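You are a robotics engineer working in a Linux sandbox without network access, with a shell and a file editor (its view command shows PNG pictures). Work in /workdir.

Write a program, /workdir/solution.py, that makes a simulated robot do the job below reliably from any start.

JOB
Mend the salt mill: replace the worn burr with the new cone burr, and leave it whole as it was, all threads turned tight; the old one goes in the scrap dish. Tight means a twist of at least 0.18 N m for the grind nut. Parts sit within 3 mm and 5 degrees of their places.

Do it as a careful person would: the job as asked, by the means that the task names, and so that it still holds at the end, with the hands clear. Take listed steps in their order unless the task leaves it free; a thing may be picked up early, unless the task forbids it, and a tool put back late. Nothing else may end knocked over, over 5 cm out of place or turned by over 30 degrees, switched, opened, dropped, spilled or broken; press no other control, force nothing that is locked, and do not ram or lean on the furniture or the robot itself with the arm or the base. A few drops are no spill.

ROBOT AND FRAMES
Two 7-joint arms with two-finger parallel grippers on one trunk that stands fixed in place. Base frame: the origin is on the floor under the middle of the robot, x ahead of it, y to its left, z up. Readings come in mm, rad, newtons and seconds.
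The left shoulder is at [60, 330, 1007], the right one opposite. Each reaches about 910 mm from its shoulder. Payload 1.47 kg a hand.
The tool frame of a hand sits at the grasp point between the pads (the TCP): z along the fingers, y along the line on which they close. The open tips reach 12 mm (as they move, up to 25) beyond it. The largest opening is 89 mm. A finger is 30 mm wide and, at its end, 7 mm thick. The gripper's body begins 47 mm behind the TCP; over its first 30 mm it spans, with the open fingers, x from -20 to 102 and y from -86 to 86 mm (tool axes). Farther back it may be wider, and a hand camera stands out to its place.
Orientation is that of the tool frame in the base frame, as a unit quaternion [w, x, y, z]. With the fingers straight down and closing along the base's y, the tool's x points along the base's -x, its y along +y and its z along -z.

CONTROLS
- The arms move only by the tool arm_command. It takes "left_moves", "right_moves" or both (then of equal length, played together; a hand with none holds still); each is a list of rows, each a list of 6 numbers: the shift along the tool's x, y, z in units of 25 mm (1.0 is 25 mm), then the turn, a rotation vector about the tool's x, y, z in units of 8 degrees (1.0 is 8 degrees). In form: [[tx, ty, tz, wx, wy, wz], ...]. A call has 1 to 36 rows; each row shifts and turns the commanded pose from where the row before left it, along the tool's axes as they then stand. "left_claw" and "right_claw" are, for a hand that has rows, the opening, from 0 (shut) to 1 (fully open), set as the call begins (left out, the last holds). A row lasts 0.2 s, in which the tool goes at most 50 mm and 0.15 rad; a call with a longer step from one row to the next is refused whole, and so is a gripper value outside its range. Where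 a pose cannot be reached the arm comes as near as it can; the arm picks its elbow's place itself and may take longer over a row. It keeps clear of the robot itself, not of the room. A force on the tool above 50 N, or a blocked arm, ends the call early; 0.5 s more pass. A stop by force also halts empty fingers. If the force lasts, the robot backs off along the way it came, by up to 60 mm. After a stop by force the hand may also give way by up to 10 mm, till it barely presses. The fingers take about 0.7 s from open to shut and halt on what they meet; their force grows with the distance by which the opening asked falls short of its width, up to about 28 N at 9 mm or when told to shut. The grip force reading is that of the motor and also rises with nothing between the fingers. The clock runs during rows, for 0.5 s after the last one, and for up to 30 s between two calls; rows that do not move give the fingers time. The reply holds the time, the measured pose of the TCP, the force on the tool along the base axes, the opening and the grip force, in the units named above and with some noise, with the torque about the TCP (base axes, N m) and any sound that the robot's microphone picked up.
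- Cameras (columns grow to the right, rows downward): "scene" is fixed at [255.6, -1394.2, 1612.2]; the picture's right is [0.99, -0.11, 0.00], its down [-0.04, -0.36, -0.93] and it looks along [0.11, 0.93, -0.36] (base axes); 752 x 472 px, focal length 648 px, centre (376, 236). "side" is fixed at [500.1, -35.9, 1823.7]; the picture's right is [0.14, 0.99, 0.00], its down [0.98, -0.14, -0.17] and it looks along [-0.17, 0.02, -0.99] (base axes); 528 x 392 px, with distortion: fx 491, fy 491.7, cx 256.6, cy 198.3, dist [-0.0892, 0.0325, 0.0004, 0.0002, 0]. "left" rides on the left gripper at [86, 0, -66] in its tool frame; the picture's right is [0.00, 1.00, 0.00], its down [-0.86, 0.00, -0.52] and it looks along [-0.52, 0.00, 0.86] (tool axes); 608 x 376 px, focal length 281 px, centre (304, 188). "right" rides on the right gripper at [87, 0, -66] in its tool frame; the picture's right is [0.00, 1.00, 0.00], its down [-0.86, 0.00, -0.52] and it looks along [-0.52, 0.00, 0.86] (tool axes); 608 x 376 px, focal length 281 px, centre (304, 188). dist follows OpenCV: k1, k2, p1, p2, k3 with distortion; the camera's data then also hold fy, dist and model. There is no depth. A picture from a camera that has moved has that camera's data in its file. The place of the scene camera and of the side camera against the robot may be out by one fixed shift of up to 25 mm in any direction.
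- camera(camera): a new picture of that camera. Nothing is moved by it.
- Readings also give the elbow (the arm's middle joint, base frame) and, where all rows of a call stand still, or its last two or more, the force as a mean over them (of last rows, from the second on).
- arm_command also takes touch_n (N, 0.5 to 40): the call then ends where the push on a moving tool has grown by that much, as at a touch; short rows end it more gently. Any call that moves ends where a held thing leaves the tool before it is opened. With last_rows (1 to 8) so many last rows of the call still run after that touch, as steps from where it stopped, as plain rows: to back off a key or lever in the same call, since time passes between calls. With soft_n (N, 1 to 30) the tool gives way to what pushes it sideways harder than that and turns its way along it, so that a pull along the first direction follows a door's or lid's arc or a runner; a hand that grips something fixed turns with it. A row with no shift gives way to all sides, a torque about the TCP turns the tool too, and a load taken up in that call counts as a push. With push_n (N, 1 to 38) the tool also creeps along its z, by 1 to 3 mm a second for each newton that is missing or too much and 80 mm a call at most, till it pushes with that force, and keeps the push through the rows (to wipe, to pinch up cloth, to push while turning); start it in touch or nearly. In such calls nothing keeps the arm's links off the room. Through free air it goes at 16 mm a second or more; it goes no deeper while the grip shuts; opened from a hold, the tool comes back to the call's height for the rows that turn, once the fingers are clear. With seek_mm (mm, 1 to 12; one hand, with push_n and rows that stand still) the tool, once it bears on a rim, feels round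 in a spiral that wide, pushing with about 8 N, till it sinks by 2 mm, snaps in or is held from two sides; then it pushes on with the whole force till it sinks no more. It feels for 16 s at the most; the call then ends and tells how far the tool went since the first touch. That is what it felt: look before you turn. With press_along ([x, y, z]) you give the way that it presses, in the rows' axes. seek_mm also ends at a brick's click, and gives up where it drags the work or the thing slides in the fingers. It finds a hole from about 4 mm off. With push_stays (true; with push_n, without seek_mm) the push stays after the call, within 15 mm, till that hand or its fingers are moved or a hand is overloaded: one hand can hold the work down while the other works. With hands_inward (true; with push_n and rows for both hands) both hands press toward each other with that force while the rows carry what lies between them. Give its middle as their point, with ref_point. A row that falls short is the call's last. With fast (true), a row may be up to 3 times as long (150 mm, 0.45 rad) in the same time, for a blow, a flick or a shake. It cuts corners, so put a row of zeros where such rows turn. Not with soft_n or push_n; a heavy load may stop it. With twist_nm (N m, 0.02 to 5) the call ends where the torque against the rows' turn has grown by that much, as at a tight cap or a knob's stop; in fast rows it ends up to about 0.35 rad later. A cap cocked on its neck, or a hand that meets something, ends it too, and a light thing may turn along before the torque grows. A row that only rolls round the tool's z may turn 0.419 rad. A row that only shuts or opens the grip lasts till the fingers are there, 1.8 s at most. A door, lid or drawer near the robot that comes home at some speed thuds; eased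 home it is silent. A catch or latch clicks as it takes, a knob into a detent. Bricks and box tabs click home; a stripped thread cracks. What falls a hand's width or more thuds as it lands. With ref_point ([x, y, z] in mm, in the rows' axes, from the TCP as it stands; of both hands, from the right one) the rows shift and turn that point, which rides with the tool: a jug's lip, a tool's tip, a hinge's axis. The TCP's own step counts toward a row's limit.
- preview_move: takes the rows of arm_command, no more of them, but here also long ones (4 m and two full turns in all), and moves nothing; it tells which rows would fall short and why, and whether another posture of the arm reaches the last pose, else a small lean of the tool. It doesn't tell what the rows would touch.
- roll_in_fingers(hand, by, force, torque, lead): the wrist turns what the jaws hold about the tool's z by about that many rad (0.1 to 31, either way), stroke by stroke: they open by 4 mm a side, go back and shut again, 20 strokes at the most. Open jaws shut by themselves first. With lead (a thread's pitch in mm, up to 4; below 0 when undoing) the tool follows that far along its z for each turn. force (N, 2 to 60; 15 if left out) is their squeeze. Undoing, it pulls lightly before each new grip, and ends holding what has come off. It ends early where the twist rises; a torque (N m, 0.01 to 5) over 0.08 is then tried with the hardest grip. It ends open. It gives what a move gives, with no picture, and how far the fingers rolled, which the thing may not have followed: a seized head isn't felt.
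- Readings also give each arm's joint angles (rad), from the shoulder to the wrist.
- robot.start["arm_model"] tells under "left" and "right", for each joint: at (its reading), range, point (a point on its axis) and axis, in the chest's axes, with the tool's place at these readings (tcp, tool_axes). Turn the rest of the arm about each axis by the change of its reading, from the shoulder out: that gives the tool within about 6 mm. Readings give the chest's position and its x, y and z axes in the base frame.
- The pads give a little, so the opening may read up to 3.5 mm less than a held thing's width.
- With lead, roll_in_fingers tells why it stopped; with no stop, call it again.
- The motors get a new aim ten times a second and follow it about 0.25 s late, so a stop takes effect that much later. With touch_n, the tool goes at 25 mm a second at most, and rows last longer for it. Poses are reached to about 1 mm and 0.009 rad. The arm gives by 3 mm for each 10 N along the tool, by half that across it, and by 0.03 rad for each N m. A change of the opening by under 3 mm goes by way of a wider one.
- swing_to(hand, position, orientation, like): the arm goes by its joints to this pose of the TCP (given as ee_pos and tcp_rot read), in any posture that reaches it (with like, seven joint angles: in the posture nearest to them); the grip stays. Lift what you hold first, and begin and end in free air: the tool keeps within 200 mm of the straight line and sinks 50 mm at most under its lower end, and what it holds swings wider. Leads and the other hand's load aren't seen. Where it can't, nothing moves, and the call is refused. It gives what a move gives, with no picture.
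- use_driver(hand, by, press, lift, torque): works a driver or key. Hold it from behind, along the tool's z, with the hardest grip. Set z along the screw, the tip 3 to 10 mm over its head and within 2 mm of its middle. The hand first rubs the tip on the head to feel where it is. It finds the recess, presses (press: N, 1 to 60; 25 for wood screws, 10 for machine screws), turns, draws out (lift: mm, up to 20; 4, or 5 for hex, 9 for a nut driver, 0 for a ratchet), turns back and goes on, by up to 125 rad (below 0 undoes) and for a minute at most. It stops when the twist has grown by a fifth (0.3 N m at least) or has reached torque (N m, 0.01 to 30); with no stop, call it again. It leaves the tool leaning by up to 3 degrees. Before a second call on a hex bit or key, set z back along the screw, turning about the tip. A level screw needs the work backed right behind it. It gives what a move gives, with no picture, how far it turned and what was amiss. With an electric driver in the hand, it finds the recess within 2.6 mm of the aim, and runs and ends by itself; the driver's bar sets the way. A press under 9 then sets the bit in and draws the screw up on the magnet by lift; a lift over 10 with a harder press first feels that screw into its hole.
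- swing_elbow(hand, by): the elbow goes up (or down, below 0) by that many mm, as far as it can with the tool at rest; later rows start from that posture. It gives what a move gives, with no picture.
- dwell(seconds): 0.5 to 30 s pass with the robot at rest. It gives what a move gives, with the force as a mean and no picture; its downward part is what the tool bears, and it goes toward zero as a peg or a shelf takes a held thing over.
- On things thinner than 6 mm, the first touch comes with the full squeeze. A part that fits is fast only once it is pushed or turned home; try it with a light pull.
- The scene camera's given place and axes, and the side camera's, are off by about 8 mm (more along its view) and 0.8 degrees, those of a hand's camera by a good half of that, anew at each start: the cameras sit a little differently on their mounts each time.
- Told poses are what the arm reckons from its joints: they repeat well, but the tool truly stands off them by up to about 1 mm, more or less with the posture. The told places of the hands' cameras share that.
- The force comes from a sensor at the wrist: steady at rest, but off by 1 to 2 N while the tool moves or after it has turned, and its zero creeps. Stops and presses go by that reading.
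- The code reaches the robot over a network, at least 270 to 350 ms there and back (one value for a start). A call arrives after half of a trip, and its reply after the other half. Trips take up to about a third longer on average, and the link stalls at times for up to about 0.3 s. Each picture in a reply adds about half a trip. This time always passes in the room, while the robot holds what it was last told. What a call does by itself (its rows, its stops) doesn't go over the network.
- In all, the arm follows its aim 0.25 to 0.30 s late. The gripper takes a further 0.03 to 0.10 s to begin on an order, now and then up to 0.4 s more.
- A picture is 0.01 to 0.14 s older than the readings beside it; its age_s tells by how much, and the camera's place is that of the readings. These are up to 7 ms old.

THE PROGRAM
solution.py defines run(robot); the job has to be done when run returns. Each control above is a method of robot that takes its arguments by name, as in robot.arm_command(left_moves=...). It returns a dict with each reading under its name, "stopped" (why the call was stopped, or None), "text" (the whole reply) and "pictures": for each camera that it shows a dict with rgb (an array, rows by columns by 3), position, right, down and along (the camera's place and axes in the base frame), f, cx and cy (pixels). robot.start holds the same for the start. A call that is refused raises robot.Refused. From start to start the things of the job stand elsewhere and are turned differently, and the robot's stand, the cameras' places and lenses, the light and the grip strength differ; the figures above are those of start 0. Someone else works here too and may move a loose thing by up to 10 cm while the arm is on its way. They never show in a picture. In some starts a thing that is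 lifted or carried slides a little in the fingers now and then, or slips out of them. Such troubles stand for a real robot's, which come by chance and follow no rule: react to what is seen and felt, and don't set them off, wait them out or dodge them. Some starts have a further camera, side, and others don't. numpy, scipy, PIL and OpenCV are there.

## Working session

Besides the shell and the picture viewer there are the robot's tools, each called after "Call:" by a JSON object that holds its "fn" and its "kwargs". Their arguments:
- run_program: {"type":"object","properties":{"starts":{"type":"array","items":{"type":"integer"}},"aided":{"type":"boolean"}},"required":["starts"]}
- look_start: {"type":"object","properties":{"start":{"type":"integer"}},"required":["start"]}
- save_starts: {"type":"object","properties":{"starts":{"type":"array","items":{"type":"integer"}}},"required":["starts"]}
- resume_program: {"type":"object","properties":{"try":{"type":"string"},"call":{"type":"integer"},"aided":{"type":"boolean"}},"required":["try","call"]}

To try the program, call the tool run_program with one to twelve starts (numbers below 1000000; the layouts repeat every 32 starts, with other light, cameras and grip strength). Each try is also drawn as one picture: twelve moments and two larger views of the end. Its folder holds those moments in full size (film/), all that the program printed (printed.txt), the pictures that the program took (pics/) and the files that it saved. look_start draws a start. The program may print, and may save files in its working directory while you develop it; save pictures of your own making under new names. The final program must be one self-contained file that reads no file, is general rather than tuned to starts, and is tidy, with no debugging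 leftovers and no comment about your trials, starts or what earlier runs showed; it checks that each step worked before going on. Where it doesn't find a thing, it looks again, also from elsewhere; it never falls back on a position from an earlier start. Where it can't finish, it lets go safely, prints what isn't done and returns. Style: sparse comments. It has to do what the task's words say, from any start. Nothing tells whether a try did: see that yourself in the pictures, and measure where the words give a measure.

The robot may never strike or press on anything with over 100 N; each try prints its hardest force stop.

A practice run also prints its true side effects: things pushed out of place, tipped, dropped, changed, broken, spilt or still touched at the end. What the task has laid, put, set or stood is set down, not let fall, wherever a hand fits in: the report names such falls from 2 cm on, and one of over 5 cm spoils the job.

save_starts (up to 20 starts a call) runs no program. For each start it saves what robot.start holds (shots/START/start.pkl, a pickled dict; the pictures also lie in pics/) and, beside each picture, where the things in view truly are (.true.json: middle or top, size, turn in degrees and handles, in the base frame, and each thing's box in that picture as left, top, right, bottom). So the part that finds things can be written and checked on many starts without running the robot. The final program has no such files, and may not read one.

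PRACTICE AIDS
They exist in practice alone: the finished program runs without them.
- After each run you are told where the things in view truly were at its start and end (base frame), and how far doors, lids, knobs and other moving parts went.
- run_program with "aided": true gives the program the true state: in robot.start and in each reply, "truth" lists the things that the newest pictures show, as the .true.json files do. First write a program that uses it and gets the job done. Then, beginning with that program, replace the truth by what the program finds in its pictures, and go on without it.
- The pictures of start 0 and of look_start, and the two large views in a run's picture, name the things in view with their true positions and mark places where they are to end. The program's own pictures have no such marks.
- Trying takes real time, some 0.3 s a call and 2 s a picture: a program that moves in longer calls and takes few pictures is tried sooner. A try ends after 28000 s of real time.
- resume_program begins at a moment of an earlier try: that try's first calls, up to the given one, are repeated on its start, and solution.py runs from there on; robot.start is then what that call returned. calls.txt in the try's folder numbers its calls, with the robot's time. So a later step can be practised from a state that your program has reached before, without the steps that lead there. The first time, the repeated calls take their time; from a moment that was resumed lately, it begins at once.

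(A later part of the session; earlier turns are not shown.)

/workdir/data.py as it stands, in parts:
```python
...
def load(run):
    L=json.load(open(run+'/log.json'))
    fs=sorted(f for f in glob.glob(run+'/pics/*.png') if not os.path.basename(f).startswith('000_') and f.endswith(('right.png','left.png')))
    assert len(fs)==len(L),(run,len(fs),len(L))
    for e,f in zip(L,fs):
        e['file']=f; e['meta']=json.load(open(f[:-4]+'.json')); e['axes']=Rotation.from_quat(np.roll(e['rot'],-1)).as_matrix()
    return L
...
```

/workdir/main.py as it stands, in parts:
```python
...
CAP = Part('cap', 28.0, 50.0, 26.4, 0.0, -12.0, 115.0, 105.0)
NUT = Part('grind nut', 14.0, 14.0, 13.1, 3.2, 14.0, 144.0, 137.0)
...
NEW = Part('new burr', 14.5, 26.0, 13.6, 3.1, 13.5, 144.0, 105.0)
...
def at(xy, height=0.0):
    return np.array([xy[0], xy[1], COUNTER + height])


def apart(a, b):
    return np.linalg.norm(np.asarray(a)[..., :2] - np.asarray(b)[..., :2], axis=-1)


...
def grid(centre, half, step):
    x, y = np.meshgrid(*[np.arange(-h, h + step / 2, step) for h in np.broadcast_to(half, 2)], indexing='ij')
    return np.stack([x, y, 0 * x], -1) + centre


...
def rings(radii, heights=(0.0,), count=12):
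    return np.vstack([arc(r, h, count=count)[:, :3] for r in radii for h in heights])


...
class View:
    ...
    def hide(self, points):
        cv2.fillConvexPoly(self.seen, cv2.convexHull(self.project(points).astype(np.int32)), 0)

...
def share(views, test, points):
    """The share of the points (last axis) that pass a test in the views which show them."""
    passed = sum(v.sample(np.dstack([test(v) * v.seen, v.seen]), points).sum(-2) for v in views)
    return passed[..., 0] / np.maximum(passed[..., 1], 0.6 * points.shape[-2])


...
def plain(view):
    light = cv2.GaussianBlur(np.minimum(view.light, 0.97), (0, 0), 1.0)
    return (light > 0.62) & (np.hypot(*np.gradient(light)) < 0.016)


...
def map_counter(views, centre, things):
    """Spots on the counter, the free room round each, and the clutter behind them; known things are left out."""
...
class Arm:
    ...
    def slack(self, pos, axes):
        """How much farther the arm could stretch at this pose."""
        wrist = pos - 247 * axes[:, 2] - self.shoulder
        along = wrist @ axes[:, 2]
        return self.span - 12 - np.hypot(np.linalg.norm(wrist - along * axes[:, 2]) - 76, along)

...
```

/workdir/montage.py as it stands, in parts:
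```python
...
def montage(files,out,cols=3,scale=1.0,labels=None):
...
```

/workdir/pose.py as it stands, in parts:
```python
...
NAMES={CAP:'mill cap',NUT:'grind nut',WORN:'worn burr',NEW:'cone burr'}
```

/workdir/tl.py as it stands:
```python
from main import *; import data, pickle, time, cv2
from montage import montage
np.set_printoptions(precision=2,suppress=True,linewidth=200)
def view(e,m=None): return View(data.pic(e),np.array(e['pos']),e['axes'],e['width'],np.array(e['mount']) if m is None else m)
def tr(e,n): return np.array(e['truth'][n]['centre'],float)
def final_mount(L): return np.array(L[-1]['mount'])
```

```bash
cd /workdir
cat > t15.py <<'E'
from pose import *
import glob
def strays(views,spots,room,things,part):
    for view in views:
        for x,y,radius,height in things: view.hide(at((x,y))+rings([radius+4],(0,height)))
    odd=share(views,lambda v:~plain(v),spots[...,None,:]+rings([2],(part.radius,),4)).astype(np.float32)
    reach=np.linalg.norm(grid(0,60,5.0),axis=-1); inside,border=reach<part.radius+5,(reach>part.radius+14)&(reach<part.radius+30)
    sc=cv2.filter2D(odd*(room>0),-1,inside/inside.sum())
    pk=(sc==ndimage.maximum_filter(sc,11))&(sc>0.1)&(room>5)
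    o=np.argsort(-sc[pk]); return spots[pk][o],sc[pk][o],odd
ims=[]
for run in sorted(glob.glob('runs/024_*')):
    A=data.load(run); m=final_mount(A); V=[view(x,m) for x in A[:9]]; T0={k:v['centre'] for k,v in A[8]['truth'].items()}
    sp,room,cl=map_counter(V,(620,-100),[(*T0['salt mill'][:2],29,155),(*T0['scrap dish'][:2],64,20),(*T0['cone burr'][:2],15,26)])
    for part in (NEW,NUT,CAP):
        E=[e for e in A if e['tag'].endswith('look_round') and not e['held'] and NAMES[part] in e['truth'] and 890<e['truth'][NAMES[part]]['centre'][2]<920 and e['truth']['salt mill']['tilt']<5]
        if not E: continue
        e=E[-1]; T={k:v['centre'] for k,v in e['truth'].items()}
        things=[(*T['salt mill'][:2],29,115),(*T['salt mill'][:2],15,150),(*T['scrap dish'][:2],64,20)]+[(*T[NAMES[p]][:2],p.radius,p.height) for p in (NEW,NUT,CAP) if p is not part and NAMES[p] in T and T[NAMES[p]][2]<930]
        c,s,odd=strays([view(e)],sp,room,things,part)
        d=apart(c,T[NAMES[part]]); print(run[-7:],part.name,int(apart(e['pos'],T[NAMES[part]])),[(round(float(a),2),int(b)) for a,b in zip(s[:5],d[:5])],len(s))
        if part is CAP: 
            im=np.dstack([odd*255,odd*255,(room>0)*120]).astype(np.uint8)[::-1,::-1]; ims.append(cv2.resize(im,None,fx=1.6,fy=1.6))
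montage(ims,'v/inv.png',3)
E
time python3 t15.py
```

```text
start14 new burr 0 [(0.61, 18), (0.44, 141), (0.44, 136), (0.39, 168), (0.39, 172)] 21
start14 grind nut 1 [(0.64, 6), (0.4, 150), (0.4, 146), (0.4, 75), (0.35, 275)] 12
start14 cap 1 [(0.82, 7), (0.39, 105), (0.39, 95), (0.32, 121), (0.3, 216)] 28
start15 new burr 4 [(0.64, 307), (0.59, 282), (0.59, 287), (0.59, 4), (0.54, 276)] 26
start15 grind nut 0 [(0.62, 6), (0.39, 75), (0.37, 345), (0.37, 347), (0.32, 162)] 11
start15 cap 0 [(0.88, 7), (0.6, 129), (0.35, 230), (0.35, 228), (0.32, 223)] 6
start17 new burr 1 [(0.72, 448), (0.65, 9), (0.58, 313), (0.58, 316), (0.56, 216)] 30
start17 grind nut 0 [(0.75, 5), (0.52, 160), (0.52, 155), (0.47, 313), (0.47, 311)] 17
start17 cap 1 [(0.83, 6), (0.83, 130), (0.43, 166), (0.42, 206), (0.39, 131)] 8
start18 new burr 0 [(0.61, 320), (0.54, 5), (0.53, 221), (0.53, 226), (0.52, 209)] 31
start18 grind nut 245 [(0.78, 11), (0.6, 515), (0.52, 373), (0.52, 375), (0.45, 114)] 31
start18 cap 202 [(0.61, 32), (0.6, 425), (0.57, 256), (0.51, 441), (0.51, 90)] 18
start19 new burr 0 [(0.94, 334), (0.94, 339), (0.94, 343), (0.59, 1), (0.34, 207)] 17
start19 grind nut 40 [(1.0, 299), (1.0, 303), (0.93, 6), (0.45, 99), (0.41, 210)] 18
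start19 cap 98 [(0.99, 11), (0.8, 182), (0.43, 257), (0.43, 230), (0.42, 93)] 18
start20 new burr 1 [(0.64, 12), (0.62, 168), (0.52, 182), (0.47, 217), (0.42, 121)] 17
start20 grind nut 0 [(0.65, 5), (0.54, 314), (0.54, 312), (0.54, 259), (0.54, 262)] 26
start20 cap 98 [(0.9, 5), (0.56, 190), (0.55, 112), (0.49, 233), (0.45, 313)] 6
start21 new burr 2 [(0.7, 328), (0.65, 5), (0.61, 105), (0.52, 294), (0.52, 291)] 22
start21 grind nut 0 [(0.64, 5), (0.47, 286), (0.47, 283), (0.45, 326), (0.41, 465)] 19
start21 cap 1 [(0.82, 7), (0.57, 145), (0.33, 211), (0.33, 207), (0.33, 205)] 20
start22 new burr 49 [(1.0, 393), (1.0, 397), (1.0, 402), (1.0, 406), (1.0, 410)] 44
start22 grind nut 0 [(1.0, 266), (1.0, 271), (1.0, 276), (1.0, 280), (1.0, 285)] 41
start22 cap 0 [(0.9, 11), (0.75, 156), (0.51, 150), (0.34, 338), (0.34, 337)] 5
start23 new burr 1 [(0.92, 190), (0.87, 169), (0.71, 368), (0.66, 6), (0.53, 57)] 26
start23 grind nut 72 [(1.0, 315), (0.65, 297), (0.51, 495), (0.4, 114), (0.34, 212)] 25
start23 cap 44 [(0.92, 11), (0.69, 200), (0.5, 367), (0.43, 95), (0.43, 96)] 16
start24 new burr 1 [(0.6, 8), (0.53, 184), (0.45, 277), (0.42, 267), (0.42, 272)] 17
start24 grind nut 0 [(0.86, 60), (0.73, 5), (0.31, 272), (0.31, 270), (0.31, 96)] 12
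start24 cap 1 [(0.7, 6), (0.56, 376), (0.52, 188), (0.52, 156), (0.49, 120)] 8
start25 new burr 1 [(0.64, 8), (0.5, 94), (0.42, 238), (0.33, 237), (0.33, 235)] 45
start25 grind nut 0 [(0.63, 6), (0.45, 242), (0.45, 239), (0.39, 261), (0.38, 365)] 18
start25 cap 0 [(0.88, 14), (0.37, 117), (0.37, 132), (0.37, 128), (0.34, 266)] 12
start26 new burr 81 [(0.77, 10), (0.59, 331), (0.59, 335), (0.43, 219), (0.41, 303)] 14
start26 grind nut 1 [(0.89, 58), (0.63, 5), (0.32, 269), (0.32, 270), (0.32, 213)] 18
start26 cap 0 [(0.76, 10), (0.73, 131), (0.48, 382), (0.45, 177), (0.42, 309)] 46
real	0m11.373s
user	0m11.107s
sys	0m0.389s
```

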